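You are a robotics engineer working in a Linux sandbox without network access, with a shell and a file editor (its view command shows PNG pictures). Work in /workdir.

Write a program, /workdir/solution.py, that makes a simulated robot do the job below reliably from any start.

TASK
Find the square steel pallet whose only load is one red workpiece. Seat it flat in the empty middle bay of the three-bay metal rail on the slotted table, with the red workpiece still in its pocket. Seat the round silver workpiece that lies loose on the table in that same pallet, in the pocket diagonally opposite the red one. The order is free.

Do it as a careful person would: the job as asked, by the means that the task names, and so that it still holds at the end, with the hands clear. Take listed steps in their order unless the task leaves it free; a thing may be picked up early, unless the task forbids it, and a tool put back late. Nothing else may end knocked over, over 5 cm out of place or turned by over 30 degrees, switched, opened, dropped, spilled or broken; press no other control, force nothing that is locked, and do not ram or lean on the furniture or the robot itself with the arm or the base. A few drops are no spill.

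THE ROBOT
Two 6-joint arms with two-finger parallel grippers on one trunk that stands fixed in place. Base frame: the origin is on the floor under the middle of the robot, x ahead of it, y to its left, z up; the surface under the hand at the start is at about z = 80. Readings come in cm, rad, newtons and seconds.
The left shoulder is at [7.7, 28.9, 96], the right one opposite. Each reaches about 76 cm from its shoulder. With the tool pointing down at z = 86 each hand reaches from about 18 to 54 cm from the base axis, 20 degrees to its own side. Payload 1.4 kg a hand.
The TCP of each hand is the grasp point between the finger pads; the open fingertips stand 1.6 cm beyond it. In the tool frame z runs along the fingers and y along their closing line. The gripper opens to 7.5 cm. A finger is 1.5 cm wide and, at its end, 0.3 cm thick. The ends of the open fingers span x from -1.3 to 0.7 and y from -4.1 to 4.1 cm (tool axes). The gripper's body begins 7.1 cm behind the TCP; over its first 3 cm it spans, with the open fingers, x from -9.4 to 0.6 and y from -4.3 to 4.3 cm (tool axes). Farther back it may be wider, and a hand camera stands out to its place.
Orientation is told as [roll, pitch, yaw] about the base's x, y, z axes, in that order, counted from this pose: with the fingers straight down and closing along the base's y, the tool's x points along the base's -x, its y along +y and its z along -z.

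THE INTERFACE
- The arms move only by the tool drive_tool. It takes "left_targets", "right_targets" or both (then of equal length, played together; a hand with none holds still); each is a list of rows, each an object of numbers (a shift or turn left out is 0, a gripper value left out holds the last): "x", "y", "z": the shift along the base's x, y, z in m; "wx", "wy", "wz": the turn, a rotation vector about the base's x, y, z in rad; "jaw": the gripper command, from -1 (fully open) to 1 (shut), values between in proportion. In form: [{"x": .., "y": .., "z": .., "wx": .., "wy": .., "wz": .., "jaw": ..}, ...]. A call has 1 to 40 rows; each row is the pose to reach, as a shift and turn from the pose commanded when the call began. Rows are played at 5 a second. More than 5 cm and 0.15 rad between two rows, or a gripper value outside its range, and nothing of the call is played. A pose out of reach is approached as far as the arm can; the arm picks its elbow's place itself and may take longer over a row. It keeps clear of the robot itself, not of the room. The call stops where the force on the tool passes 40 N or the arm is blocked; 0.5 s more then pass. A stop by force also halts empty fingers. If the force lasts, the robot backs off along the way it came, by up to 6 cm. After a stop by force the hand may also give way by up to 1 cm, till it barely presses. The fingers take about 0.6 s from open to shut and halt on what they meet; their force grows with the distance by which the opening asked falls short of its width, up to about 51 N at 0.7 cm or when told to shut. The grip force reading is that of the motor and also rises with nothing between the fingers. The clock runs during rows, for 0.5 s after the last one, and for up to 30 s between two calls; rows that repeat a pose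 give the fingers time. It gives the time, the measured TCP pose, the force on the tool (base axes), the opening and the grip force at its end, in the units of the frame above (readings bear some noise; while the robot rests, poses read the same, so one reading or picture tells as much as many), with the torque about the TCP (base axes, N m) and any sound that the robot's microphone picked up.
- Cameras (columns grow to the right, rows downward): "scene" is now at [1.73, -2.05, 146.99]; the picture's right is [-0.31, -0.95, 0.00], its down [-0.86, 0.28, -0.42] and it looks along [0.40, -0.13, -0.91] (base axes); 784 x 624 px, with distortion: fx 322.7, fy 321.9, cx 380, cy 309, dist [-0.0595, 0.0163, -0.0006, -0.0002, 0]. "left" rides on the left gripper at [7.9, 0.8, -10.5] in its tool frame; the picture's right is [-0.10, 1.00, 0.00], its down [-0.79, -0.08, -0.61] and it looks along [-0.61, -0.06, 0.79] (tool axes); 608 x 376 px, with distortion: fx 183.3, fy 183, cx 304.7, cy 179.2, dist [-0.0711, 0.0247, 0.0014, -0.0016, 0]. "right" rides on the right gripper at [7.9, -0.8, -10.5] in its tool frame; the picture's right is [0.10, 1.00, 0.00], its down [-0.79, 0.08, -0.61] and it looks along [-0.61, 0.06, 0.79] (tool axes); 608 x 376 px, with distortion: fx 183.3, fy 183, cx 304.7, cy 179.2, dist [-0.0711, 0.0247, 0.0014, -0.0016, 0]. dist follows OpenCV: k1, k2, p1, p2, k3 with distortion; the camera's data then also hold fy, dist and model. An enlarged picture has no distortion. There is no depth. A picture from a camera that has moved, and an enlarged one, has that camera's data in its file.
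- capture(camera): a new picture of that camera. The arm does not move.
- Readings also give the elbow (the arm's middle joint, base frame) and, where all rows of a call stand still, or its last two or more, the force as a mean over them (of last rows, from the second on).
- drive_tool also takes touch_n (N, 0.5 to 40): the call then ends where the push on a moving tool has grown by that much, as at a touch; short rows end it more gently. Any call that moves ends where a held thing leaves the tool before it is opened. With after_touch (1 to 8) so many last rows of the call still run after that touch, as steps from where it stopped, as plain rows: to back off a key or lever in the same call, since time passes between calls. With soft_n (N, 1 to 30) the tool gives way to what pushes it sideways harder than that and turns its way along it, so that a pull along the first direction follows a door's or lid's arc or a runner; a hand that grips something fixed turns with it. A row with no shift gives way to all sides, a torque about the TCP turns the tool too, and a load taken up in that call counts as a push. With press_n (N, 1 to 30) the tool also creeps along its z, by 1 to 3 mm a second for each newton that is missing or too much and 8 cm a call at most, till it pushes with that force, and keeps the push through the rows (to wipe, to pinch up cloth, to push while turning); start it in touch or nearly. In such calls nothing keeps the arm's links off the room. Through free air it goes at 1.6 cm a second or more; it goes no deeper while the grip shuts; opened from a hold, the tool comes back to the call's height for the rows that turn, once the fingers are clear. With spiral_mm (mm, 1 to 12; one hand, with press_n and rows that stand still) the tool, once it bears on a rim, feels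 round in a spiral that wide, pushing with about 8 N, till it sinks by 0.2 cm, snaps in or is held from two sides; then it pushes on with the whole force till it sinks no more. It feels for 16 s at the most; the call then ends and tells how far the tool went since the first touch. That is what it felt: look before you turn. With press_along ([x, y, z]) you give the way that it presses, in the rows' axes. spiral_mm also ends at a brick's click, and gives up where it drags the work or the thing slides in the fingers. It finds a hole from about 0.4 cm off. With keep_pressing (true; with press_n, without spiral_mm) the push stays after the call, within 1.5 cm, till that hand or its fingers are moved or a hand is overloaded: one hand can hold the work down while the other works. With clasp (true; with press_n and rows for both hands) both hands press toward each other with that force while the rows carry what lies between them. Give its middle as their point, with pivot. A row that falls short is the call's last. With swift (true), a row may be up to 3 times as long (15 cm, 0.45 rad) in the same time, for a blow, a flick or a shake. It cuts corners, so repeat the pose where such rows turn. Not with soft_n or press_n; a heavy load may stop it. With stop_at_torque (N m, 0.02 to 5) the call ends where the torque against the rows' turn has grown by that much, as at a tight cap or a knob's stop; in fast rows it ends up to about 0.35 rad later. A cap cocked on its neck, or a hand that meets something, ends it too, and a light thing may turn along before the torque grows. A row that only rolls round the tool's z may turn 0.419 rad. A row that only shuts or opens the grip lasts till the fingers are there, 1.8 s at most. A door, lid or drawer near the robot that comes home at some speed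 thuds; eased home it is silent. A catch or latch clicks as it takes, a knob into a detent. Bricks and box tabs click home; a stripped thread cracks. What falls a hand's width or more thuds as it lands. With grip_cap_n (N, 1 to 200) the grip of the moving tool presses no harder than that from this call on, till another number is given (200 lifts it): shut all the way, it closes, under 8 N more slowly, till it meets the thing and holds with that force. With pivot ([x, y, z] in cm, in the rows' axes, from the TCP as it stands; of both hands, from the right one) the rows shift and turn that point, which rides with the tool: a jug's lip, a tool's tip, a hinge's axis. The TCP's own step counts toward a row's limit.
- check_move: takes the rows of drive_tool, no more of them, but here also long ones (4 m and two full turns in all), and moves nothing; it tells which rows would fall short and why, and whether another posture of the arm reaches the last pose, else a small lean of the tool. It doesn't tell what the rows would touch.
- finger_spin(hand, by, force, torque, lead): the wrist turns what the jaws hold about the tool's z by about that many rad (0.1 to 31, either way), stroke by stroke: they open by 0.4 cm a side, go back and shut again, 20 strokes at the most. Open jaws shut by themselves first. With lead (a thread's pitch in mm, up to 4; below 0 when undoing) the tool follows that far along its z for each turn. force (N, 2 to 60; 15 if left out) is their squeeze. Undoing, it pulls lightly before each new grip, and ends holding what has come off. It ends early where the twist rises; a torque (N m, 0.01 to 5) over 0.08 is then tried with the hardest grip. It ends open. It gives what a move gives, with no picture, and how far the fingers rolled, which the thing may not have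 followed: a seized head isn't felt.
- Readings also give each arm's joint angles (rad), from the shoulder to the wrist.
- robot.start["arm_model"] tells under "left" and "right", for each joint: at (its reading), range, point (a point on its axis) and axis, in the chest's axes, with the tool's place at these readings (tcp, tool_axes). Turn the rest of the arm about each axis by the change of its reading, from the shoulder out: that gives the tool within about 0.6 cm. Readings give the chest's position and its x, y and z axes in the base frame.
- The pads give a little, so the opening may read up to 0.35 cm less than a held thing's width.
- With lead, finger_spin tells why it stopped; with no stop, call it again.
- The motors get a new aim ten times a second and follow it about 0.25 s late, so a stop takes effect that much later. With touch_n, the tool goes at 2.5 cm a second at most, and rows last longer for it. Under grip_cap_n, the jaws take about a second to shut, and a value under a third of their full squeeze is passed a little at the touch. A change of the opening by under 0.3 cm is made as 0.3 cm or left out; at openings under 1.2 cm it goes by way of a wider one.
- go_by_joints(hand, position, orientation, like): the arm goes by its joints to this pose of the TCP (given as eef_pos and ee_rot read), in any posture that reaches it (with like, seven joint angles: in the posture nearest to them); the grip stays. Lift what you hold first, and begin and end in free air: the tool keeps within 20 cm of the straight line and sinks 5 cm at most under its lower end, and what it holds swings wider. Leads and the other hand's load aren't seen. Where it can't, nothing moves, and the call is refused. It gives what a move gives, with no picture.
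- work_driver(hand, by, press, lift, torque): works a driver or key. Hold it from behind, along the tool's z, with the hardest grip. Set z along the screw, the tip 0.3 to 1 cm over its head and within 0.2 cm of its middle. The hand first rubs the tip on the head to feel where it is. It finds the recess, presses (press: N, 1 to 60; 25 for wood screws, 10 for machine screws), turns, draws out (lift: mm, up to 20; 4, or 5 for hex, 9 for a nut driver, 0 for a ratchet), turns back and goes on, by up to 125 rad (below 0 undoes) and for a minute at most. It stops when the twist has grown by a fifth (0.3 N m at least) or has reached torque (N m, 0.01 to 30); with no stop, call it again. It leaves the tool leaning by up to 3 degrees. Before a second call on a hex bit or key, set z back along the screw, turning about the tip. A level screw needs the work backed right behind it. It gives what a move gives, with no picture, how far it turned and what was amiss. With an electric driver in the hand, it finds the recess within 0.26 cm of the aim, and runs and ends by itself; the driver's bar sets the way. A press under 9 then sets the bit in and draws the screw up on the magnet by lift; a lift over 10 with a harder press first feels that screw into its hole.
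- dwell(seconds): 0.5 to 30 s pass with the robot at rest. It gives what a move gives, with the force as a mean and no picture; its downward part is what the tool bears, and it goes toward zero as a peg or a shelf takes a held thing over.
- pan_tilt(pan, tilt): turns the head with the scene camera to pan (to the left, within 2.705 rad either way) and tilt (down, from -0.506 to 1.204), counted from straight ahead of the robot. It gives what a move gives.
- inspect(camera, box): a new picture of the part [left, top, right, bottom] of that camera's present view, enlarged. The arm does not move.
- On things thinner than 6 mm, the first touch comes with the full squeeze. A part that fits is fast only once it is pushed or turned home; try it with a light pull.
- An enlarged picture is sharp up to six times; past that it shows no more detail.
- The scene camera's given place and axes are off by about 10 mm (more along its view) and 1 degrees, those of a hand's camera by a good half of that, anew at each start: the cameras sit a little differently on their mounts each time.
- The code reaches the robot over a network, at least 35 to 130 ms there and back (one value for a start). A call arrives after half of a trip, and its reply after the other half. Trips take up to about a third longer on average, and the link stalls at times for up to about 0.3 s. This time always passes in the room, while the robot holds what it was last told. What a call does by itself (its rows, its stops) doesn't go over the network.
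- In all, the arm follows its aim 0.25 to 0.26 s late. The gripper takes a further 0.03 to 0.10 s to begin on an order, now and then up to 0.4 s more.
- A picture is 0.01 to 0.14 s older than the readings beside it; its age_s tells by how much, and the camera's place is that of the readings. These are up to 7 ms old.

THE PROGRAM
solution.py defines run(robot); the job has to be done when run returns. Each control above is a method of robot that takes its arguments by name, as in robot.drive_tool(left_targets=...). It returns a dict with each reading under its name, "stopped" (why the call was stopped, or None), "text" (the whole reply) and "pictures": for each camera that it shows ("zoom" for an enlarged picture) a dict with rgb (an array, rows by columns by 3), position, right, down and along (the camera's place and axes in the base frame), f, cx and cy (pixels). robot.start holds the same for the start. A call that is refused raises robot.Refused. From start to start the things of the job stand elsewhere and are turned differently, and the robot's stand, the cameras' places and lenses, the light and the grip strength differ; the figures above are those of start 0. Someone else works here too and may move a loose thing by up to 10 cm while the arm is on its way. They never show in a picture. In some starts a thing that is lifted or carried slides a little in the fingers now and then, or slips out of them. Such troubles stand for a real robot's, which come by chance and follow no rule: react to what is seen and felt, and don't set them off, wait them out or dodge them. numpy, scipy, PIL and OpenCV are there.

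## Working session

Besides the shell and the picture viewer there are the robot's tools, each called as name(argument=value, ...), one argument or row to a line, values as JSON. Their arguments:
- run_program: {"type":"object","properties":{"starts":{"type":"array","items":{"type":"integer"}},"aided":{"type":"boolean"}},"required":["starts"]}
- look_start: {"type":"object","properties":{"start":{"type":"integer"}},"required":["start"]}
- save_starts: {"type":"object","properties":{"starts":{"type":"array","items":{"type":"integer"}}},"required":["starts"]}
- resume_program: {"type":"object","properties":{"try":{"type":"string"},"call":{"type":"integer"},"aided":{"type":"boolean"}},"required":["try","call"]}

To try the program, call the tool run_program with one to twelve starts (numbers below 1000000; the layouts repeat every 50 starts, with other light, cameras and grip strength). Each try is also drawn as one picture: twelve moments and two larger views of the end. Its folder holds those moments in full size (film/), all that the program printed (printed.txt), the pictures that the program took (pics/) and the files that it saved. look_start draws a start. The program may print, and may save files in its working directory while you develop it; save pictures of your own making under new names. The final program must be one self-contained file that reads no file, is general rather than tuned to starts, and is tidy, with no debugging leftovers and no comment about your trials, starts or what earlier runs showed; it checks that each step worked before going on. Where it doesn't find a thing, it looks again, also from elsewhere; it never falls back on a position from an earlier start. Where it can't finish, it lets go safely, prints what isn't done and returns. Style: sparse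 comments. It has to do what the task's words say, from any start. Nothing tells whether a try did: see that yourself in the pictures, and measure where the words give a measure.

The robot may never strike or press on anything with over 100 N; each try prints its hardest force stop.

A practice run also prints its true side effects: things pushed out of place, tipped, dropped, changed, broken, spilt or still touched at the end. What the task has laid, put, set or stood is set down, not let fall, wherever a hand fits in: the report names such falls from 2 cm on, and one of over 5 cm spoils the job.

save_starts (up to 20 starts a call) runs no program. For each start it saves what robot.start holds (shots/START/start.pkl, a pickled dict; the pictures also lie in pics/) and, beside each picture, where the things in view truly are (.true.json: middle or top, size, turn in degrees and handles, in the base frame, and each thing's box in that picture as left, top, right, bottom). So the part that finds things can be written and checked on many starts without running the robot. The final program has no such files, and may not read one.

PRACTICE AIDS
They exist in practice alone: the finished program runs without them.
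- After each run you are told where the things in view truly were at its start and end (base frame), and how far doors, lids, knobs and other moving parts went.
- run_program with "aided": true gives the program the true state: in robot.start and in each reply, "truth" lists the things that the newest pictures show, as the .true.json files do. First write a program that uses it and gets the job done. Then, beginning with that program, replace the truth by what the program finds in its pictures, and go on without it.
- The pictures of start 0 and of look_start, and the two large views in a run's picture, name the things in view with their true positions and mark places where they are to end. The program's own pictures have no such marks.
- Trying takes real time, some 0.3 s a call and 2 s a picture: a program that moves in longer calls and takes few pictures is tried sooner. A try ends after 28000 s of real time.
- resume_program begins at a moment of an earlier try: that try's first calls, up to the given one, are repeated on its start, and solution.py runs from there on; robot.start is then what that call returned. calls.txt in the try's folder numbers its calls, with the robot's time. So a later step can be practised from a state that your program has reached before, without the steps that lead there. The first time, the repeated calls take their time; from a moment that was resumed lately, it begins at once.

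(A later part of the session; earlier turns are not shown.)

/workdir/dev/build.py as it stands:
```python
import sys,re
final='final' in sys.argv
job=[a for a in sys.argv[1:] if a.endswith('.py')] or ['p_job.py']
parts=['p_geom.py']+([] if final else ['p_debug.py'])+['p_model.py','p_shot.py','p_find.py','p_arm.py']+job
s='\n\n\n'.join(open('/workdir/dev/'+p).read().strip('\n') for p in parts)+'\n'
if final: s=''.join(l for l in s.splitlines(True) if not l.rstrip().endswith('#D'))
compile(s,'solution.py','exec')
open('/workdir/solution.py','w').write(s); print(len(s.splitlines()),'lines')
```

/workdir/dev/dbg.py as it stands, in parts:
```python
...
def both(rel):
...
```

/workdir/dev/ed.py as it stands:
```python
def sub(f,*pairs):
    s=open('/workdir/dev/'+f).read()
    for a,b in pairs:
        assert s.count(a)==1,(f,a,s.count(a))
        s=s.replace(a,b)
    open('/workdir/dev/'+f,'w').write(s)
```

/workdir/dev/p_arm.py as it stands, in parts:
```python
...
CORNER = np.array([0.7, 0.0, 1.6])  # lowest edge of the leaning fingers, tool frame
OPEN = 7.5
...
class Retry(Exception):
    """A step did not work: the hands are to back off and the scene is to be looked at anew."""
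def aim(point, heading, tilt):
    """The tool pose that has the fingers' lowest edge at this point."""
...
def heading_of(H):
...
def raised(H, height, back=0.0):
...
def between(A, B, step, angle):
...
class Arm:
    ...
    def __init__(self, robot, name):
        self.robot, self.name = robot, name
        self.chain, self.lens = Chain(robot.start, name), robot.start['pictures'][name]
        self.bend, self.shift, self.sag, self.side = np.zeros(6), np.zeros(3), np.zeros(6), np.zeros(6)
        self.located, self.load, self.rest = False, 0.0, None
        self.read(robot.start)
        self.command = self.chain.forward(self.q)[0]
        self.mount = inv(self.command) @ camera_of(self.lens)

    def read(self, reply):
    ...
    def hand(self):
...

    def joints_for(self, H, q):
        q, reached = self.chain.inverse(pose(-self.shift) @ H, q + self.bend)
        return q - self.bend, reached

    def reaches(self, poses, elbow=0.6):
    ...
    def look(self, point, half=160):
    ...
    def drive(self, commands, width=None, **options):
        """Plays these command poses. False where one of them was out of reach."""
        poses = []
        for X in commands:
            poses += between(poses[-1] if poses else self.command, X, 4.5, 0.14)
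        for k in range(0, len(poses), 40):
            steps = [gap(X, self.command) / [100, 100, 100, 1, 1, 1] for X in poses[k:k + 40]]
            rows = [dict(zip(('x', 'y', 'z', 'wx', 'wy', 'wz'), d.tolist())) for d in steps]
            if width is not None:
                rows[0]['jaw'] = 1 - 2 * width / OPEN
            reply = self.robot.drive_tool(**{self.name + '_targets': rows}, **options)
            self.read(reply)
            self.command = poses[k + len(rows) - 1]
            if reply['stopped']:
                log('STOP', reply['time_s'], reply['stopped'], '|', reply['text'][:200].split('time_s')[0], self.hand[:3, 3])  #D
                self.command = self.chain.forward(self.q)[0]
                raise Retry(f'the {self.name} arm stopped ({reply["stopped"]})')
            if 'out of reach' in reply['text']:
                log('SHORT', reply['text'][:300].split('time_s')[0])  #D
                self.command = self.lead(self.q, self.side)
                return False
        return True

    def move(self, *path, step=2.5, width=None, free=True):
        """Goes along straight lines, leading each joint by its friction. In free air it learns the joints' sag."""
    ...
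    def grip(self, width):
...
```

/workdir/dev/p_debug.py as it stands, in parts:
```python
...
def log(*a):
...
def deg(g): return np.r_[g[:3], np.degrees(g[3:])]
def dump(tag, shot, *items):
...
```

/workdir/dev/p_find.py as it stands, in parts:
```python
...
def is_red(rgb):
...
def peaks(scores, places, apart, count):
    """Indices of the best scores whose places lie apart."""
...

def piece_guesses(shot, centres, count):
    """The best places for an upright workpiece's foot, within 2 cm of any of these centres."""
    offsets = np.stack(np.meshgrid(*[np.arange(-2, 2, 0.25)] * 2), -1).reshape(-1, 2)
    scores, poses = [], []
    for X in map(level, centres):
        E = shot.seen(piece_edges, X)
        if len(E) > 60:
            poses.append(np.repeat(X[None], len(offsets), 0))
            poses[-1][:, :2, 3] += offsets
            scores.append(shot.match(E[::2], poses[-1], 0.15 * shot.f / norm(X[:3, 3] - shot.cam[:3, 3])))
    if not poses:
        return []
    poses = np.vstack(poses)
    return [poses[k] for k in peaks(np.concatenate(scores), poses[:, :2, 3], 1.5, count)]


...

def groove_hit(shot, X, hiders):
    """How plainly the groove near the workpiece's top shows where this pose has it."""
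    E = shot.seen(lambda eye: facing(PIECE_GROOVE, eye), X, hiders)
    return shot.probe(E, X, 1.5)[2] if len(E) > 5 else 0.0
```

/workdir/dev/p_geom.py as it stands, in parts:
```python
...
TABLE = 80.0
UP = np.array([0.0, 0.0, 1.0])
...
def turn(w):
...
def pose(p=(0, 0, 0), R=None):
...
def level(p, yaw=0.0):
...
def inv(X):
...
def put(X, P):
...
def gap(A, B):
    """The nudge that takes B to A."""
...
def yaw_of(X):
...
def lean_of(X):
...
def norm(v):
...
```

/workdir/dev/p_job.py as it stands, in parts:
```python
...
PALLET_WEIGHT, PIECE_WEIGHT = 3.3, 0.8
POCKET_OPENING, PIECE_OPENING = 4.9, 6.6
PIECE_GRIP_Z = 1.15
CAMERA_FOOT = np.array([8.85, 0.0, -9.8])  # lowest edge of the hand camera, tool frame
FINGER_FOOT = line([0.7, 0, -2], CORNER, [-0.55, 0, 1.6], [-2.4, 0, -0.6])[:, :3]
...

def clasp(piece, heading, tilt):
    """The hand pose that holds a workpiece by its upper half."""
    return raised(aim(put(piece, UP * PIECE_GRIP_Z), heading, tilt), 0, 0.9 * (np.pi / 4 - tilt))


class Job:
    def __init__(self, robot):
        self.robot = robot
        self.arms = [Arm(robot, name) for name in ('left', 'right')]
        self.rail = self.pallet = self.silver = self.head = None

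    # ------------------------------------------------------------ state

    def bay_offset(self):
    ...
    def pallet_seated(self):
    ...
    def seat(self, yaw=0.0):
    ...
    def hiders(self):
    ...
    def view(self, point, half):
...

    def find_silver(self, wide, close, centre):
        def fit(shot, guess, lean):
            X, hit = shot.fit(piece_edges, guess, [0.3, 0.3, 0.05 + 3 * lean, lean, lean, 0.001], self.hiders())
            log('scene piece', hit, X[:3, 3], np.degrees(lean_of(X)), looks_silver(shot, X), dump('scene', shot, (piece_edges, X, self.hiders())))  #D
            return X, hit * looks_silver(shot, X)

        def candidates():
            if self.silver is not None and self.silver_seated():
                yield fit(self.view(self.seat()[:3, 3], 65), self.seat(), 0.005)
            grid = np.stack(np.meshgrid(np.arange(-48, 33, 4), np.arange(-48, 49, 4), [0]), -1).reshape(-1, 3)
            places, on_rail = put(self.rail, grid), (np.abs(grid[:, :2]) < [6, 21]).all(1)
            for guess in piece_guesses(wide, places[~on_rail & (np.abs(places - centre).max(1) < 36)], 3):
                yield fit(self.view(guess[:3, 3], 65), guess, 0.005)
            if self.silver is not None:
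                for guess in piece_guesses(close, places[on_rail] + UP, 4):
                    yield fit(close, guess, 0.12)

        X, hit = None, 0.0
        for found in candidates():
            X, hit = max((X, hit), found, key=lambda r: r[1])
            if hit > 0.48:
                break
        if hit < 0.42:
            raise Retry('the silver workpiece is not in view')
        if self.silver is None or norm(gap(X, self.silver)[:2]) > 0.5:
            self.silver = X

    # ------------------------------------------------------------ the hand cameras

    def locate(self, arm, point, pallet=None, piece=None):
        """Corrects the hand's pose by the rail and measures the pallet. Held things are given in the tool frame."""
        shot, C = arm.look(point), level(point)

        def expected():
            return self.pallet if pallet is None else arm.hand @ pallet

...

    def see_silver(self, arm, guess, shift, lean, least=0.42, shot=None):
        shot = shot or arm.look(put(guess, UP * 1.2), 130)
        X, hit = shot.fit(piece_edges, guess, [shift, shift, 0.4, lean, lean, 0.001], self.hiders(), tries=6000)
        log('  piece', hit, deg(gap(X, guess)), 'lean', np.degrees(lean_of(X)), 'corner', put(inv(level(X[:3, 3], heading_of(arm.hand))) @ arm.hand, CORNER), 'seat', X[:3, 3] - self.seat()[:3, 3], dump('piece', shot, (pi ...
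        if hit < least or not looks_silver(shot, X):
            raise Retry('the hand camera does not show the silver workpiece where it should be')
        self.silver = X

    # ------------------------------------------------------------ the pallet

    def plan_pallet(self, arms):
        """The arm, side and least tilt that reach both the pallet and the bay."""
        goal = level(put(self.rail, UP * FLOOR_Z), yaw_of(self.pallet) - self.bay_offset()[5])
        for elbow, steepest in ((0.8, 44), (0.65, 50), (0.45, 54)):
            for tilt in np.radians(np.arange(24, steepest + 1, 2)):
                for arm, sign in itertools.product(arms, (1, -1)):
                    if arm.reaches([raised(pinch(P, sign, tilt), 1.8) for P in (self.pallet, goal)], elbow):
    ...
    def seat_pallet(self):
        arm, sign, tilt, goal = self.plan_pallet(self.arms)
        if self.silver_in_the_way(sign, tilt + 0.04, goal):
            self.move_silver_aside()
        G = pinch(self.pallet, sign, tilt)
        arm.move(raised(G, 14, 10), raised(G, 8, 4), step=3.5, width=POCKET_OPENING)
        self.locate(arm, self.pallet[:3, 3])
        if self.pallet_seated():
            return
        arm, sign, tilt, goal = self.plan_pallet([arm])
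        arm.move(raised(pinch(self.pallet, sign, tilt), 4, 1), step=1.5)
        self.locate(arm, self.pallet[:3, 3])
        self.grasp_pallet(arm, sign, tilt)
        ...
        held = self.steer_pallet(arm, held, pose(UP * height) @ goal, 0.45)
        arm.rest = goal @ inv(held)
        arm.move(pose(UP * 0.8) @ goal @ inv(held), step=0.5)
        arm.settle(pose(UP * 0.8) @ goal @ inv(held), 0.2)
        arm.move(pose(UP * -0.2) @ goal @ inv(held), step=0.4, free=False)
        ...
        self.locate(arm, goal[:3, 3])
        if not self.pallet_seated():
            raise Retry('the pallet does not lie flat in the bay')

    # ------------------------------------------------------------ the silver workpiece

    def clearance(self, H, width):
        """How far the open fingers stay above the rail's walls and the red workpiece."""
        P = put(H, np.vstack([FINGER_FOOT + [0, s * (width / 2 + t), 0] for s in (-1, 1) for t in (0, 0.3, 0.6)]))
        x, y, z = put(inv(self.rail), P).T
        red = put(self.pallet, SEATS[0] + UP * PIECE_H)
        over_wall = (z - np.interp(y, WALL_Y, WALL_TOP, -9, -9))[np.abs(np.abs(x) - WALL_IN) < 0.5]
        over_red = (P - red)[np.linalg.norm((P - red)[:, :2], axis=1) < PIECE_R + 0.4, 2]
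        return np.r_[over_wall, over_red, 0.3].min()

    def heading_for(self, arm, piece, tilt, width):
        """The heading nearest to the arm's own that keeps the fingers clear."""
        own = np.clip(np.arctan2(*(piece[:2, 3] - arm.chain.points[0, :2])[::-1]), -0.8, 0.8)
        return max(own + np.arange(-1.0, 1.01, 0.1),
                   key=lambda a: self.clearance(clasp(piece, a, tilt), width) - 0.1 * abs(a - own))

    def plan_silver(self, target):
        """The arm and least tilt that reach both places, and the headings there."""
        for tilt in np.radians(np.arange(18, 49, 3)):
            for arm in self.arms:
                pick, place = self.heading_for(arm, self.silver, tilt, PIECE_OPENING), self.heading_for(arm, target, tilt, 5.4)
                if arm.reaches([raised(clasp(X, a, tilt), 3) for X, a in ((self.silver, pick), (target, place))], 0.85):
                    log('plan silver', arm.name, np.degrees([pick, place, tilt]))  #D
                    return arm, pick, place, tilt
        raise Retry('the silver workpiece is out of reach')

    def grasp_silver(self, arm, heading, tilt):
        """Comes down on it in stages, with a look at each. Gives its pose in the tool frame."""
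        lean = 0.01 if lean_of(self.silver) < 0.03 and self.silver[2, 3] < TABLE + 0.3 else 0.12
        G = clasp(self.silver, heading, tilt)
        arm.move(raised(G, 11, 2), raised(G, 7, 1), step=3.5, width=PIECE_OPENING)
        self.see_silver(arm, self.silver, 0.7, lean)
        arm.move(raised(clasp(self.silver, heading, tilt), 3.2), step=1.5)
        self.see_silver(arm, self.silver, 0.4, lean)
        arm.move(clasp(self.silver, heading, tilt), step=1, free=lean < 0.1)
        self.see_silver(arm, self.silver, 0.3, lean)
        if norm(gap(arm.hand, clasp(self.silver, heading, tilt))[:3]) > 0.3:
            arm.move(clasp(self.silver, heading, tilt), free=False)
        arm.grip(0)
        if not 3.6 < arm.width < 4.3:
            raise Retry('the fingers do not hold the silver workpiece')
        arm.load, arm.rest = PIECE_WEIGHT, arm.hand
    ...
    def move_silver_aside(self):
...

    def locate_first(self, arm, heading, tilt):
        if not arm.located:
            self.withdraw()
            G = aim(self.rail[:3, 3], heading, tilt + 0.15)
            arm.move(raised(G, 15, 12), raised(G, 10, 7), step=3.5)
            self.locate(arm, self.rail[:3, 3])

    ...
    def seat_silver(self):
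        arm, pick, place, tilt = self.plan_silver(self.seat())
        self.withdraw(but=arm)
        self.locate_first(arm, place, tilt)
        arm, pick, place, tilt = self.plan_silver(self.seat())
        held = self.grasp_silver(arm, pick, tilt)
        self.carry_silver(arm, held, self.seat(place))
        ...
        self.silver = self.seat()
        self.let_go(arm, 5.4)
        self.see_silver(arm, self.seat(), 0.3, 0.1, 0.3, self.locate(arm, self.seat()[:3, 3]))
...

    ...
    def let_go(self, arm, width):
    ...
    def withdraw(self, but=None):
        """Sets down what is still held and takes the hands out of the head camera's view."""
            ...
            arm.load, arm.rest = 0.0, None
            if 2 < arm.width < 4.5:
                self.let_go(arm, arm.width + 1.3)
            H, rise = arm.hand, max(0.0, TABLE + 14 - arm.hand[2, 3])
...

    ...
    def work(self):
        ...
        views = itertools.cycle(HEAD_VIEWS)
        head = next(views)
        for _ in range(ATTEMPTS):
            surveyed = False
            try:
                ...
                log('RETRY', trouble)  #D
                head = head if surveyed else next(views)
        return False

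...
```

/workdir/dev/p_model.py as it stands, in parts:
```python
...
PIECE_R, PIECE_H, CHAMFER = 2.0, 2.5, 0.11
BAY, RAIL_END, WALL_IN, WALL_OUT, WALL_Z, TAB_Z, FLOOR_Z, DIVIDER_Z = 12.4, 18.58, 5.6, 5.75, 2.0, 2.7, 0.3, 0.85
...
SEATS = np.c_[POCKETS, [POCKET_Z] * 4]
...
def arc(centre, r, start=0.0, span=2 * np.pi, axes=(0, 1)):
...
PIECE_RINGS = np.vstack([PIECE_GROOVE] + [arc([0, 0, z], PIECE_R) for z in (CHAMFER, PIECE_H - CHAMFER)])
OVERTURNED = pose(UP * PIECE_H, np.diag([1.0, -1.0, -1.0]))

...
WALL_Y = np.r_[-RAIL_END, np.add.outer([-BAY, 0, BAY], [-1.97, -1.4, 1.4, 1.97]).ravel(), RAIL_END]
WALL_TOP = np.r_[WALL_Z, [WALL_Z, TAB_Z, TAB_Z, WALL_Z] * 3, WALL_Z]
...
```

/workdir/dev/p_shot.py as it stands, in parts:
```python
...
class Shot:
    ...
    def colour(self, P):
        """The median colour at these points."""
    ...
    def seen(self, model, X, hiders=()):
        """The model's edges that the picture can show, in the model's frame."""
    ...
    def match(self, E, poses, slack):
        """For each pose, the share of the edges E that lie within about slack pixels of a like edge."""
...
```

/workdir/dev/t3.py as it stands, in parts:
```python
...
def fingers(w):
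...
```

```bash
cd /workdir/dev && cp p_job.py p_job_v1.py && python3 - <<'E'
from ed import sub
s=open('p_find.py').read()
a=s.index("def piece_guesses"); b=s.index("def groove_hit")
s=s[:a]+'''def leanings(angles, count, span=2 * np.pi):
    """Turns that lean an upright thing by these angles, each in so many directions."""
    return [angle * np.array([np.cos(a), np.sin(a), 0]) for angle in angles for a in np.arange(count) * span / count]


def piece_guesses(shot, middles, turns, count):
    """The best poses for a workpiece in one of these turns, within 2 cm of one of these places."""
    offsets = np.stack(np.meshgrid(*[np.arange(-2, 2, 0.25)] * 2), -1).reshape(-1, 2)
    scores, poses = [], []
    for middle, w in itertools.product(middles, turns):
        X = pose(middle, turn(w)) @ pose(-MIDDLE)
        E = shot.seen(piece_edges, X)
        if len(E) > 60:
            poses.append(np.repeat(X[None], len(offsets), 0))
            poses[-1][:, :2, 3] += offsets
            scores.append(shot.match(E[::2], poses[-1], 0.15 * shot.f / norm(middle - shot.cam[:3, 3])))
    if not poses:
        return []
    poses = np.vstack(poses)
    return [poses[k] for k in peaks(np.concatenate(scores), poses[:, :2] @ np.r_[MIDDLE, 1], 1.5, count)]


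def looks_silver(shot, X):
    nearer = np.sign(put(inv(X), shot.cam[:3, 3])[2] - MIDDLE[2])
    tone = shot.colour(put(X, arc(MIDDLE + UP * nearer, 1.1)[:, :3]))
    return tone.min() > 45 and tone.min() > 0.42 * tone.max() and not is_red(tone)


'''+s[b:]
open('p_find.py','w').write(s)
sub('p_model.py',("OVERTURNED =","MIDDLE = UP * PIECE_H / 2\nOVERTURNED ="))
sub('p_arm.py',
("self.located, self.load, self.rest = False, 0.0, None","self.located, self.shut, self.load, self.rest = False, False, 0.0, None"),
("            if width is not None:\n                rows[0]['jaw'] = 1 - 2 * width / OPEN\n","            if width is not None:\n                rows[0]['jaw'], self.shut = 1 - 2 * width / OPEN, width == 0\n"),
("    def joints_for(self",'''    def bearing(self, X):
        """The heading from the shoulder toward this pose."""
        x, y = X[:2, 3] - self.chain.points[0, :2]
        return np.clip(np.arctan2(y, x), -0.8, 0.8)

    def joints_for(self'''))
s=open('p_job.py').read()
s=s.replace("PIECE_GRIP_Z = 1.15\n","")
a=s.index("def clasp"); b=s.index("class Job")
s=s[:a]+'''def clasp(piece, heading, tilt):
    """The hand pose that holds a workpiece from its middle up."""
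    point = put(piece, MIDDLE) - UP * (0.1 + 0.55 * np.sin(lean_of(piece)))
    return raised(aim(point, heading, tilt), 0, 0.9 * (np.pi / 4 - tilt))


'''+s[b:]
s=s.replace("        self.rail = self.pallet = self.silver = self.head = None\n","        self.rail = self.pallet = self.silver = self.head = None\n        self.silver_seen_close = False\n")
a=s.index("    def find_silver"); b=s.index("    # ------------------------------------------------------------ the hand cameras")
s=s[:a]+'''    def find_silver(self, wide, close, centre):
        """Tries the likely poses first, then those that it may have tumbled into."""
        def fit(guess, lean):
            shot = self.view(put(guess, MIDDLE), 65)
            X, hit = shot.fit(piece_edges, guess, [0.3, 0.3, 0.05 + 2 * lean] + [lean] * 3, self.hiders())
            log('scene piece', hit, put(X, MIDDLE), np.degrees(lean_of(X)), looks_silver(shot, X), dump('scene', shot, (piece_edges, X, self.hiders())))  #D
            return X, hit * looks_silver(shot, X)

        def candidates():
            grid = np.stack(np.meshgrid(np.arange(-48, 33, 4), np.arange(-48, 49, 4), [0]), -1).reshape(-1, 3)
            places, on_rail = put(self.rail, grid), (np.abs(grid[:, :2]) < [6, 21]).all(1)
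            on_table = ~on_rail & (np.abs(places - centre).max(1) < 36)
            if self.silver is not None and not self.silver_seen_close:
                yield fit(self.seat(), 0.005)
            yield from (fit(X, 0.005) for X in piece_guesses(wide, places[on_table] + MIDDLE, [0 * UP], 3))
            on_side = leanings([np.pi / 2], 12, np.pi)
            turns = [0 * UP] + leanings([0.3, 0.6, 0.95], 12) + on_side
            yield from (fit(X, 0.12) for X in piece_guesses(close, places[on_rail] + 2.6 * UP, turns, 6)
                        if looks_silver(close, X))
            yield from (fit(X, 0.1) for X in piece_guesses(wide, places[on_table] + PIECE_R * UP, on_side, 5))

        X, hit = fit(self.silver, 0.005) if self.silver_seen_close else (None, 0.0)
        if hit > 0.42:
            return
        for found in candidates():
            X, hit = max((X, hit), found, key=lambda r: r[1])
            if hit > 0.48:
                break
        self.silver_seen_close = False
        if hit < 0.42:
            raise Retry('the silver workpiece is not in view')
        self.silver = X

'''+s[b:]
a=s.index("    def see_silver"); b=s.index("    # ------------------------------------------------------------ the pallet")
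s=s[:a]+'''    def see_silver(self, arm, guess, shift, lean, least=0.42, shot=None):
        shot = shot or arm.look(put(guess, MIDDLE), 130)
        X, hit = shot.fit(piece_edges, guess, [shift, shift, max(0.4, shift * (lean > 0.1))] + [lean] * 3, self.hiders(), tries=6000)
        log('  piece', hit, deg(gap(X, guess)), 'lean', np.degrees(lean_of(X)), 'corner', put(inv(level(X[:3, 3], heading_of(arm.hand))) @ arm.hand, CORNER), 'seat', X[:3, 3] - self.seat()[:3, 3], 'groove', groove_hit(shot, X, self.hiders()), groove_hit(shot, X @ OVERTURNED, self.hiders()), dump('piece', shot, (piece_edges, X, self.hiders())))  #D
        self.silver_seen_close = False
        if hit < least or not looks_silver(shot, X):
            raise Retry('the hand camera does not show the silver workpiece where it should be')
        self.silver, self.silver_seen_close = X, not arm.shut
        if groove_hit(shot, X @ OVERTURNED, self.hiders()) > groove_hit(shot, X, self.hiders()) + 0.15:
            self.silver = X @ OVERTURNED
            raise Retry('the silver workpiece lies the other way up')

'''+s[b:]
s=s.replace("            self.move_silver_aside()\n","            self.set_silver_aside()\n")
a=s.index("    def clearance"); b=s.index("    def locate_first")
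s=s[:a]+'''    def clearance(self, H, width):
        """How far the open fingers and the camera stay above the rail's walls and the red workpiece."""
        P = put(H, np.vstack([FINGER_FOOT + [0, s * (width / 2 + t), 0] for s in (-1, 1) for t in (0, 0.3, 0.6)]))
        x, y, z = put(inv(self.rail), P).T
        red = put(self.pallet, SEATS[0] + UP * PIECE_H)
        over_wall = (z - np.interp(y, WALL_Y, WALL_TOP, -9, -9))[np.abs(np.abs(x) - WALL_IN) < 0.5]
        over_red = (P - red)[np.linalg.norm((P - red)[:, :2], axis=1) < PIECE_R + 0.4, 2]
        x, _, z = put(inv(self.rail) @ H, CAMERA_FOOT)
        return np.r_[over_wall, over_red, z - (3.5 if abs(x) < WALL_OUT + 3 else 1.0), 0.3].min()

    def heading_for(self, arm, piece, tilt, width):
        """The heading nearest to the arm's own that keeps the fingers clear."""
        own = arm.bearing(piece)
        return max(own + np.arange(-1.0, 1.01, 0.1),
                   key=lambda a: self.clearance(clasp(piece, a, tilt), width) - 0.1 * abs(a - own))

    def plan_silver(self):
        """The arm, its headings at the workpiece and at the pocket, and the least tilt that reaches both."""
        for tilt, arm in itertools.product(np.radians(np.arange(18, 49, 3)), self.arms):
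            pick = self.heading_for(arm, self.silver, tilt, PIECE_OPENING)
            place = self.heading_for(arm, self.seat(), tilt, RELEASE_OPENING)
            if arm.reaches([raised(clasp(X, a, tilt), 3) for X, a in ((self.silver, pick), (self.seat(), place))], 0.85):
                log('plan silver', arm.name, np.degrees([pick, place, tilt]))  #D
                return arm, pick, place, tilt
        raise Retry('the silver workpiece is out of reach')

    def plan_righting(self, spot):
        """The arm, heading and tilt that take the workpiece across its axis, and the tilt that rights it best."""
        plans = []
        for arm, off, tilt in itertools.product(self.arms, np.arange(-1.2, 1.21, 0.1), np.arange(-0.35, 0.9, 0.1)):
            heading = arm.bearing(self.silver) + off
            forward, sideways, up = self.silver[:3, 2] @ turn(UP * heading)
            upright, skew = tilt + np.arctan2(forward, up), np.arcsin(min(abs(sideways), 1))
            after = np.clip(upright, -0.4, 0.87)
            cost = 3 * min(skew, 2.2 - skew) + abs(upright - after) + 0.2 * (abs(off) + abs(tilt - 0.4))
            cost -= 3 * self.clearance(clasp(self.silver, heading, tilt), PIECE_OPENING)
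            plans.append((cost, arm, heading, tilt, after))
        for _, arm, heading, tilt, after in sorted(plans, key=lambda plan: plan[0]):
            poses = [clasp(self.silver, heading, tilt), clasp(spot, arm.bearing(spot), after)]
            if arm.reaches([raised(H, height) for H in poses for height in (0, 4)]):
                log('plan righting', arm.name, np.degrees([heading, tilt, after]), self.silver[:3, 2])  #D
                return arm, heading, tilt, after
        raise Retry('the silver workpiece is out of reach')

    def grasp_silver(self, arm, heading, tilt):
        """Comes down on it in stages, with a look at each. Gives its pose in the tool frame."""
        stands = abs(self.silver[2, 2]) > 0.999 and put(self.silver, MIDDLE)[2] < TABLE + 1.6
        lean = 0.01 if stands else 0.12
        G = clasp(self.silver, heading, tilt)
        arm.move(raised(G, 11, 2), raised(G, 7, 1), step=3.5, width=PIECE_OPENING)
        self.see_silver(arm, self.silver, 0.7, lean)
        arm.move(raised(clasp(self.silver, heading, tilt), 3.2), step=1.5)
        self.see_silver(arm, self.silver, 0.4, lean)
        arm.move(clasp(self.silver, heading, tilt), step=1, free=stands)
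        self.see_silver(arm, self.silver, 0.3, lean)
        if norm(gap(arm.hand, clasp(self.silver, heading, tilt))[:3]) > 0.3:
            arm.move(clasp(self.silver, heading, tilt), free=False)
        self.silver_seen_close = False
        arm.grip(0)
        if not (3.6 < arm.width < 4.3 if stands else 2.2 < arm.width < 4.9):
            raise Retry('the fingers do not hold the silver workpiece')
        arm.load, arm.rest = PIECE_WEIGHT, arm.hand
        X = self.silver @ level(0 * UP, heading - yaw_of(self.silver))
        if lean_of(X) < 0.05:
            X = level(X[:3, 3], heading)
        return pose([0, -put(inv(arm.hand) @ X, MIDDLE)[1], 0]) @ inv(arm.hand) @ X

    def carry_silver(self, arm, held, target):
        """Low over the table, and high enough over the rail even if it slides in the fingers."""
        start = level(put(arm.hand @ held, MIDDLE) - MIDDLE, heading_of(arm.hand))
        path = []
        for X in between(start, target, 2.0, 0.1):
            near_rail = (np.abs(put(inv(self.rail), X[:3, 3])[:2]) < [WALL_OUT + 7, RAIL_END + 7]).all()
            near_red = norm((X[:3, 3] - put(self.pallet, SEATS[0]))[:2]) < 6.5
            height = 4.6 if near_red else 4.2 if near_rail else 1.8
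            path.append(level([*X[:2, 3], TABLE + height], yaw_of(X)) @ inv(start) @ arm.hand)
        arm.move(raised(arm.hand, path[0][2, 3] - arm.hand[2, 3]), step=1)
        arm.move(*path, step=2.2)

    def set_silver_aside(self):
        """Sets it down on the open table, turned as far toward upright as the wrist allows."""
        spot = level(put(self.rail, [-24, np.clip(put(inv(self.rail), self.silver[:3, 3])[1], -10, 5), 0]))
        arm, heading, tilt, after = self.plan_righting(spot)
        self.withdraw(but=arm)
        self.locate_first(arm)
        held = self.grasp_silver(arm, heading, tilt)
        self.carry_silver(arm, held, level(spot[:3, 3], arm.bearing(spot)))
        X = aim(spot[:3, 3], arm.bearing(spot), after) @ held
        height = MIDDLE[2] * abs(X[2, 2]) + PIECE_R * np.sin(lean_of(X))
        X[:3, 3] += spot[:3, 3] + UP * height - put(X, MIDDLE)
        arm.rest = X @ inv(held)
        arm.move(raised(arm.rest, 1.5))
        arm.move(raised(arm.rest, -0.3), step=0.5, free=False)
        self.silver = X
        self.let_go(arm, PIECE_OPENING)
        self.withdraw()

'''+s[b:]
open('p_job.py','w').write(s)
sub('p_job.py',
("POCKET_OPENING, PIECE_OPENING = 4.9, 6.6","POCKET_OPENING, PIECE_OPENING, RELEASE_OPENING = 4.9, 6.6, 5.4"),
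("self.let_go(arm, 5.4)","self.let_go(arm, RELEASE_OPENING)"),
("""    def locate_first(self, arm, heading, tilt):
        if not arm.located:
            self.withdraw()
            G = aim(self.rail[:3, 3], heading, tilt + 0.15)
""","""    def locate_first(self, arm):
        if not arm.located:
            G = aim(self.rail[:3, 3], arm.bearing(self.rail), 0.6)
"""),
("""        arm, pick, place, tilt = self.plan_silver(self.seat())
        self.withdraw(but=arm)
        self.locate_first(arm, place, tilt)
        arm, pick, place, tilt = self.plan_silver(self.seat())
""","""        arm, pick, place, tilt = self.plan_silver()
        self.withdraw(but=arm)
        self.locate_first(arm)
"""),
("            if 2 < arm.width < 4.5:\n","            if arm.shut and arm.width > 2:\n"),
("""                if not self.pallet_seated():
                    self.seat_pallet()
""","""                if lean_of(self.silver) > 0.25:
                    self.set_silver_aside()
                    continue
                if not self.pallet_seated():
                    self.seat_pallet()
"""),
("""        head = next(views)
""","""        head, last = next(views), None
"""),
("                head = head if surveyed else next(views)\n","                head, last = head if surveyed and str(trouble) != last else next(views), str(trouble)\n"))
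E
cat > x4.py <<'E'
DROPS = [(-3.0, 0.0, 4.2), (0.5, 0.3, 2.6), (2.7, -2.7, 4.2)]
_ins = Job.insert_silver
def _drop(self, arm, held, heading):
    if not DROPS:
        return _ins(self, arm, held, heading)
    x, y, z = DROPS.pop(0)
    p = self.seat()[:3, 3]
    arm.move(level([p[0] + x, p[1] + y, TABLE + z], heading) @ pose(R=turn([0, -0.1, 0])) @ inv(held))
    log('DROP', x, y, z)
    arm.grip(4.6)
    raise Retry('forced drop')
Job.insert_silver = _drop
ATTEMPTS = 20
E
python3 build.py p_job.py x4.py
```

```text
1199 lines
```

run_program(
  starts=[13,51],
  aided=true,
)

```text
start 13: the program ran to its end; ended at 132 s after 97 calls; force stops 0; side effects: none; picture: runs/018_start13/film.png
truly, at the start (base frame, cm): steel pallet three middle [55.0, -9.0, 81.0], turned -90.0 degrees; middle rail bay top [55.0, 3.4, 80.3], turned -90.0 degrees; silver workpiece middle [33.9, 6.9, 81.2], turned -86.0 degrees; front left pocket of pallet three top [52.3, -6.3, 80.6], turned -90.0 degrees; red workpiece middle [57.7, -11.7, 81.8], turned -90.0 degrees; steel pallet two middle [55.0, 15.8, 81.0], turned -90.0 degrees
truly, at the end (base frame, cm): steel pallet three middle [55.1, 3.6, 81.0], turned -90.0 degrees; middle rail bay top [55.0, 3.4, 80.3], turned -90.0 degrees; silver workpiece middle [52.2, 6.4, 81.8], turned -91.0 degrees; front left pocket of pallet three top [52.4, 6.3, 80.6], turned -90.0 degrees; near arm right jaw middle [45.0, -56.9, 81.8], slid to -0.0 (shut -0.4, open 1.7); near arm wrist middle [48.7, -58.7, 86.6], turned to 2.0 degrees (shut -60.0, open 70.0); near arm left jaw middle [45.0, -60.5, 81.8], slid to -0.0 (shut -0.4, open 1.7); steel pallet two middle [55.0, 15.8, 81.0], turned -90.0 degrees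; near arm forearm middle [55.8, -58.7, 95.0], turned to 48.0 degrees (shut -30.0, open 60.0); red air valve middle [41.5, -61.9, 75.1], turned to 0.0 degrees (shut 0.0, open 90.0); near arm upper link middle [61.5, -59.7, 95.7], turned to 0.0 degrees (shut -12.0, open 40.0)
truly, parts that move: near arm right jaw slides from -4 (shut) to 17 (open) mm: -0 at the start, -0 to -0 on the way, -0 at the end; near arm wrist turns from -60 (shut) to 70 (open) degrees: 2 at the start, 2 to 2 on the way, 2 at the end; near arm left jaw slides from -4 (shut) to 17 (open) mm: -0 at the start, -0 to -0 on the way, -0 at the end; near arm forearm turns from -30 (shut) to 60 (open) degrees: 48 at the start, 48 to 48 on the way, 48 at the end; red air valve turns from 0 (shut) to 90 (open) degrees: 0 at the start, 0 to 0 on the way, 0 at the end; near arm upper link turns from -12 (shut) to 40 (open) degrees: 0 at the start, 0 to 0 on the way, 0 at the end
Looking again: the hand camera does not show the silver workpiece where it should be
Looking again: forced drop
Looking again: forced drop
Done: the pallet lies in the middle bay with both workpieces in their pockets.

start 51: the program ran to its end; ended at 241 s after 163 calls; force stops 0; side effects: none; picture: runs/018_start51/film.png
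truly, at the start (base frame, cm): steel pallet three middle [55.3, -6.4, 81.0], turned 179.0 degrees; middle rail bay top [55.0, 8.4, 80.3], turned -90.0 degrees; silver workpiece middle [42.5, 4.6, 81.2], turned -32.0 degrees; front left pocket of pallet three top [58.1, -3.8, 80.6], turned 179.0 degrees; red workpiece middle [52.5, -9.0, 81.8], turned 179.0 degrees; steel pallet two middle [55.0, 20.8, 81.0], turned -90.0 degrees; near arm right jaw middle [45.0, -51.9, 81.8], slid to -0.0 (shut -0.4, open 1.7)
truly, at the end (base frame, cm): steel pallet three middle [54.7, 8.6, 81.0], turned -179.0 degrees; middle rail bay top [55.0, 8.4, 80.3], turned -90.0 degrees; silver workpiece middle [57.5, 11.4, 81.8], turned 8.0 degrees; front left pocket of pallet three top [57.4, 11.4, 80.6], turned -179.0 degrees; near arm right jaw middle [45.0, -51.9, 81.8], slid to -0.0 (shut -0.4, open 1.7); near arm wrist middle [48.7, -53.7, 86.6], turned to 2.0 degrees (shut -60.0, open 70.0); near arm left jaw middle [45.0, -55.5, 81.8], slid to -0.0 (shut -0.4, open 1.7); near arm forearm middle [55.8, -53.7, 95.0], turned to 48.0 degrees (shut -30.0, open 60.0); steel pallet two middle [55.0, 20.8, 81.0], turned -90.0 degrees; red air valve middle [41.5, -56.9, 75.1], turned to 0.0 degrees (shut 0.0, open 90.0); near arm upper link middle [61.5, -54.7, 95.7], turned to 0.0 degrees (shut -12.0, open 40.0); red workpiece middle [52.1, 5.7, 81.8], turned -177.0 degrees; near arm turret middle [62.6, -53.4, 87.1], turned to 0.0 degrees (shut -110.0, open 12.0)
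truly, parts that move: near arm right jaw slides from -4 (shut) to 17 (open) mm: -0 at the start, -0 to -0 on the way, -0 at the end; near arm wrist turns from -60 (shut) to 70 (open) degrees: 2 at the start, 2 to 2 on the way, 2 at the end; near arm left jaw slides from -4 (shut) to 17 (open) mm: -0 at the start, -0 to -0 on the way, -0 at the end; near arm forearm turns from -30 (shut) to 60 (open) degrees: 48 at the start, 48 to 48 on the way, 48 at the end; red air valve turns from 0 (shut) to 90 (open) degrees: 0 at the start, 0 to 0 on the way, 0 at the end; near arm upper link turns from -12 (shut) to 40 (open) degrees: 0 at the start, 0 to 0 on the way, 0 at the end; near arm turret turns from -110 (shut) to 12 (open) degrees: 0 at the start, 0 to 0 on the way, 0 at the end
Looking again: forced drop
Looking again: forced drop
Looking again: forced drop
Done: the pallet lies in the middle bay with both workpieces in their pockets.
```

```bash
cd /workdir && for r in 018_start13 018_start51; do echo $r; sed -n '/DROP/,$p' runs/$r/log.txt | grep -E "DROP|scene piece 0.[4-9]|righting|grip 0|INSERT|RETRY|SHORT" | cut -c1-110; done
```

```text
018_start13
DROP -3.0 0.0 4.2
RETRY forced drop
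SHORT 
scene piece 0.66 [51.99 7.08 82.96] 15.43 True v22
plan righting left [-15.11 20.05 35.47] [0.25 -0.08 0.96]
left grip 0 -> 3.9 57.1 at [51.56 7.22 84.42] F [-3.8, 2.0, 0.6]
scene piece 0.73 [31.9 7.97 81.29] 0.15 True v28
left grip 0 -> 3.88 57.1 at [31.1 7.69 82.55] F [0.3, 0.6, 1.0]
DROP 0.5 0.3 2.6
RETRY forced drop
scene piece 0.67 [52.92 6.92 81.76] 0.1 True v33
018_start51
DROP -3.0 0.0 4.2
RETRY forced drop
scene piece 0.73 [55.08 10.97 82.64] 0.89 True v19
left grip 0 -> 3.86 53.9 at [54.66 11.25 84.68] F [-0.2, -0.1, 2.3]
DROP 0.5 0.3 2.6
RETRY forced drop
scene piece 0.65 [57.27 11.28 82.51] 15.53 True v28
plan righting left [-77.03 31.51 46.66] [0 -0.27 0.96]
left grip 0 -> 3.89 53.8 at [57.5 11.82 84.1] F [0.0, -0.2, 0.4]
scene piece 0.73 [31.3 11.44 81.27] 0.12 True v34
left grip 0 -> 3.89 54.1 at [31 11.87 82.91] F [0.2, -0.5, 1.5]
DROP 2.7 -2.7 4.2
RETRY forced drop
scene piece 0.65 [59.67 8.92 82.75] 24.85 True v43
plan righting left [1.68 31.51 6.67] [-0.42 -0.01 0.91]
left grip 0 -> 3.86 53.5 at [58.42 8.9 84.98] F [-1.3, 1.3, 1.4]
scene piece 0.72 [31.11 9.06 81.29] 0.2 True v49
left grip 0 -> 3.89 53.8 at [30.94 9.45 82.88] F [0.3, 0.1, 1.7]
INSERT True [0.23 0.12 0.12]
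scene piece 0.71 [57.48 11.53 81.88] 0.63 True v58
```

```bash
cd /workdir/dev && cat > x4.py <<'E'
DROPS = [(-20, 0, 4.0, 1.15, -1.5), (-4.2, 0.0, 4.4, 0, None), (-3.6, -3.0, 4.4, 0, None)]
_ins = Job.insert_silver
def _drop(self, arm, held, heading):
    if not DROPS:
        return _ins(self, arm, held, heading)
    x, y, z, pitch, yaw = DROPS.pop(0)
    p = self.seat()[:3, 3]
    yaw = heading if yaw is None else yaw
    arm.move(level([p[0] + x, p[1] + y, TABLE + 4.4], yaw) @ inv(held))
    arm.move(level([p[0] + x, p[1] + y, TABLE + z], yaw) @ pose(R=turn([0, pitch, 0])) @ inv(held), free=False)
    log('DROP', x, y, z)
    arm.grip(5.5)
    arm.rest = None
    arm.load = 0
    raise Retry('forced drop')
Job.insert_silver = _drop
ATTEMPTS = 20
E
python3 build.py p_job.py x4.py
```

```text
1203 lines
```

run_program(
  starts=[14,15],
  aided=true,
)

```text
start 14: the program ran to its end; ended at 398 s after 350 calls; force stops 1, the hardest at 47 N; side effects: none; picture: runs/019_start14/film.png
truly, at the start (base frame, cm): steel pallet three middle [55.0, 1.0, 81.0], turned -90.0 degrees; middle rail bay top [55.0, 13.4, 80.3], turned -90.0 degrees; silver workpiece middle [41.9, -1.5, 81.2], turned 20.0 degrees; front left pocket of pallet three top [52.3, 3.7, 80.6], turned -90.0 degrees; steel pallet two middle [55.0, 25.8, 81.0], turned -90.0 degrees; red workpiece middle [57.7, -1.7, 81.8], turned -90.0 degrees
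truly, at the end (base frame, cm): steel pallet three middle [54.9, 13.5, 81.0], turned -90.0 degrees; middle rail bay top [55.0, 13.4, 80.3], turned -90.0 degrees; silver workpiece middle [31.8, 15.8, 81.2], turned -48.0 degrees; front left pocket of pallet three top [52.2, 16.2, 80.6], turned -90.0 degrees; near arm right jaw middle [45.0, -46.9, 81.8], slid to -0.0 (shut -0.4, open 1.7); near arm wrist middle [48.8, -48.7, 86.6], turned to 2.0 degrees (shut -60.0, open 70.0); near arm left jaw middle [45.0, -50.5, 81.8], slid to -0.0 (shut -0.4, open 1.7); steel pallet two middle [55.0, 25.8, 81.0], turned -90.0 degrees; near arm forearm middle [55.8, -48.7, 95.0], turned to 48.0 degrees (shut -30.0, open 60.0); red workpiece middle [57.7, 10.8, 81.8], turned -87.0 degrees; red air valve middle [41.5, -51.8, 75.1], turned to 0.0 degrees (shut 0.0, open 90.0); near arm upper link middle [61.5, -49.7, 95.7], turned to 0.0 degrees (shut -12.0, open 40.0); near arm turret middle [62.6, -48.3, 87.1], turned to 0.0 degrees (shut -110.0, open 12.0)
truly, parts that move: near arm right jaw slides from -4 (shut) to 17 (open) mm: -0 at the start, -0 to -0 on the way, -0 at the end; near arm wrist turns from -60 (shut) to 70 (open) degrees: 2 at the start, 2 to 2 on the way, 2 at the end; near arm left jaw slides from -4 (shut) to 17 (open) mm: -0 at the start, -0 to -0 on the way, -0 at the end; near arm forearm turns from -30 (shut) to 60 (open) degrees: 48 at the start, 48 to 48 on the way, 48 at the end; red air valve turns from 0 (shut) to 90 (open) degrees: 0 at the start, 0 to 0 on the way, 0 at the end; near arm upper link turns from -12 (shut) to 40 (open) degrees: 0 at the start, 0 to 0 on the way, 0 at the end; near arm turret turns from -110 (shut) to 12 (open) degrees: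 0 at the start, 0 to 0 on the way, 0 at the end; test button slides from 0 (shut) to 4 (open) mm: -0 at the start, -0 to -0 on the way, -0 at the end
Looking again: forced drop
Looking again: forced drop
Looking again: the hand camera does not show the silver workpiece where it should be
Looking again: the left arm stopped (stopped in row 12 (left hand): the force on the tool passed its limit at 47 N (the readings are from after the stop); the commanded pose is now the measured one)
Looking again: the silver workpiece is not in view
Looking again: the hand camera does not show the silver workpiece where it should be
Looking again: the hand camera does not show the silver workpiece where it should be
Looking again: the silver workpiece is not in view
Looking again: the hand camera does not show the silver workpiece where it should be
Looking again: the hand camera does not show the silver workpiece where it should be
Looking again: the hand camera does not show the silver workpiece where it should be
Looking again: the silver workpiece is not in view
Looking again: the hand camera does not show the silver workpiece where it should be
Looking again: the hand camera does not show the silver workpiece where it should be
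Looking again: the silver workpiece is not in view
Looking again: the silver workpiece is not in view
Looking again: the hand camera does not show the silver workpiece where it should be
Looking again: the hand camera does not show the silver workpiece where it should be
Not done: seating the silver workpiece in its pocket

start 15: the program ran to its end; ended at 374 s after 280 calls; force stops 0; side effects: none; picture: runs/019_start15/film.png
truly, at the start (base frame, cm): steel pallet three middle [55.0, 1.0, 81.0], turned -90.0 degrees; middle rail bay top [55.0, 13.4, 80.3], turned -90.0 degrees; silver workpiece middle [34.7, 1.6, 81.2], turned -33.0 degrees; front left pocket of pallet three top [52.3, 3.7, 80.6], turned -90.0 degrees; steel pallet two middle [55.0, 25.8, 81.0], turned -90.0 degrees; red workpiece middle [57.7, -1.7, 81.8], turned -90.0 degrees
truly, at the end (base frame, cm): steel pallet three middle [55.0, 13.5, 81.0], turned -90.0 degrees; middle rail bay top [55.0, 13.4, 80.3], turned -90.0 degrees; silver workpiece middle [39.1, 13.1, 81.2], turned 141.0 degrees; front left pocket of pallet three top [52.3, 16.2, 80.6], turned -90.0 degrees; near arm right jaw middle [45.0, -46.9, 81.8], slid to -0.0 (shut -0.4, open 1.7); near arm wrist middle [48.7, -48.7, 86.6], turned to 2.0 degrees (shut -60.0, open 70.0); near arm left jaw middle [45.0, -50.5, 81.8], slid to -0.0 (shut -0.4, open 1.7); near arm forearm middle [55.8, -48.7, 95.0], turned to 48.0 degrees (shut -30.0, open 60.0); steel pallet two middle [55.0, 25.8, 81.0], turned -90.0 degrees; red air valve middle [41.5, -51.9, 75.1], turned to 0.0 degrees (shut 0.0, open 90.0); near arm upper link middle [61.5, -49.7, 95.7], turned to 0.0 degrees (shut -12.0,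 open 40.0); near arm turret middle [62.6, -48.4, 87.1], turned to 0.0 degrees (shut -110.0, open 12.0); red workpiece middle [57.7, 10.8, 81.8], turned -90.0 degrees
truly, parts that move: near arm right jaw slides from -4 (shut) to 17 (open) mm: -0 at the start, -0 to -0 on the way, -0 at the end; near arm wrist turns from -60 (shut) to 70 (open) degrees: 2 at the start, 2 to 2 on the way, 2 at the end; near arm left jaw slides from -4 (shut) to 17 (open) mm: -0 at the start, -0 to -0 on the way, -0 at the end; near arm forearm turns from -30 (shut) to 60 (open) degrees: 48 at the start, 48 to 48 on the way, 48 at the end; red air valve turns from 0 (shut) to 90 (open) degrees: 0 at the start, 0 to 0 on the way, 0 at the end; near arm upper link turns from -12 (shut) to 40 (open) degrees: 0 at the start, 0 to 0 on the way, 0 at the end; near arm turret turns from -110 (shut) to 12 (open) degrees: 0 at the start, 0 to 0 on the way, 0 at the end
Looking again: forced drop
Looking again: the left arm stopped (stopped in row 10 (left hand): the held thing left the tool; the commanded pose is now the measured one)
Looking again: forced drop
Looking again: the hand camera does not show the silver workpiece where it should be
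Looking again: the left arm stopped (stopped in row 1 (left hand): the held thing left the tool; the commanded pose is now the measured one)
Looking again: the left arm stopped (stopped in row 7 (left hand): the held thing left the tool; the commanded pose is now the measured one)
Looking again: forced drop
Looking again: the silver workpiece lies the other way up
Looking again: the left arm stopped (stopped in row 3 (left hand): the held thing left the tool; the commanded pose is now the measured one)
Looking again: the silver workpiece lies the other way up
Looking again: the left arm stopped (stopped in row 6 (left hand): the held thing left the tool; the commanded pose is now the measured one)
Looking again: the silver workpiece lies the other way up
Looking again: the hand camera does not show the silver workpiece where it should be
Looking again: the silver workpiece lies the other way up
Looking again: the hand camera does not show the silver workpiece where it should be
Looking again: the silver workpiece lies the other way up
Looking again: the hand camera does not show the silver workpiece where it should be
Looking again: the silver workpiece lies the other way up
Not done: seating the silver workpiece in its pocket
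```

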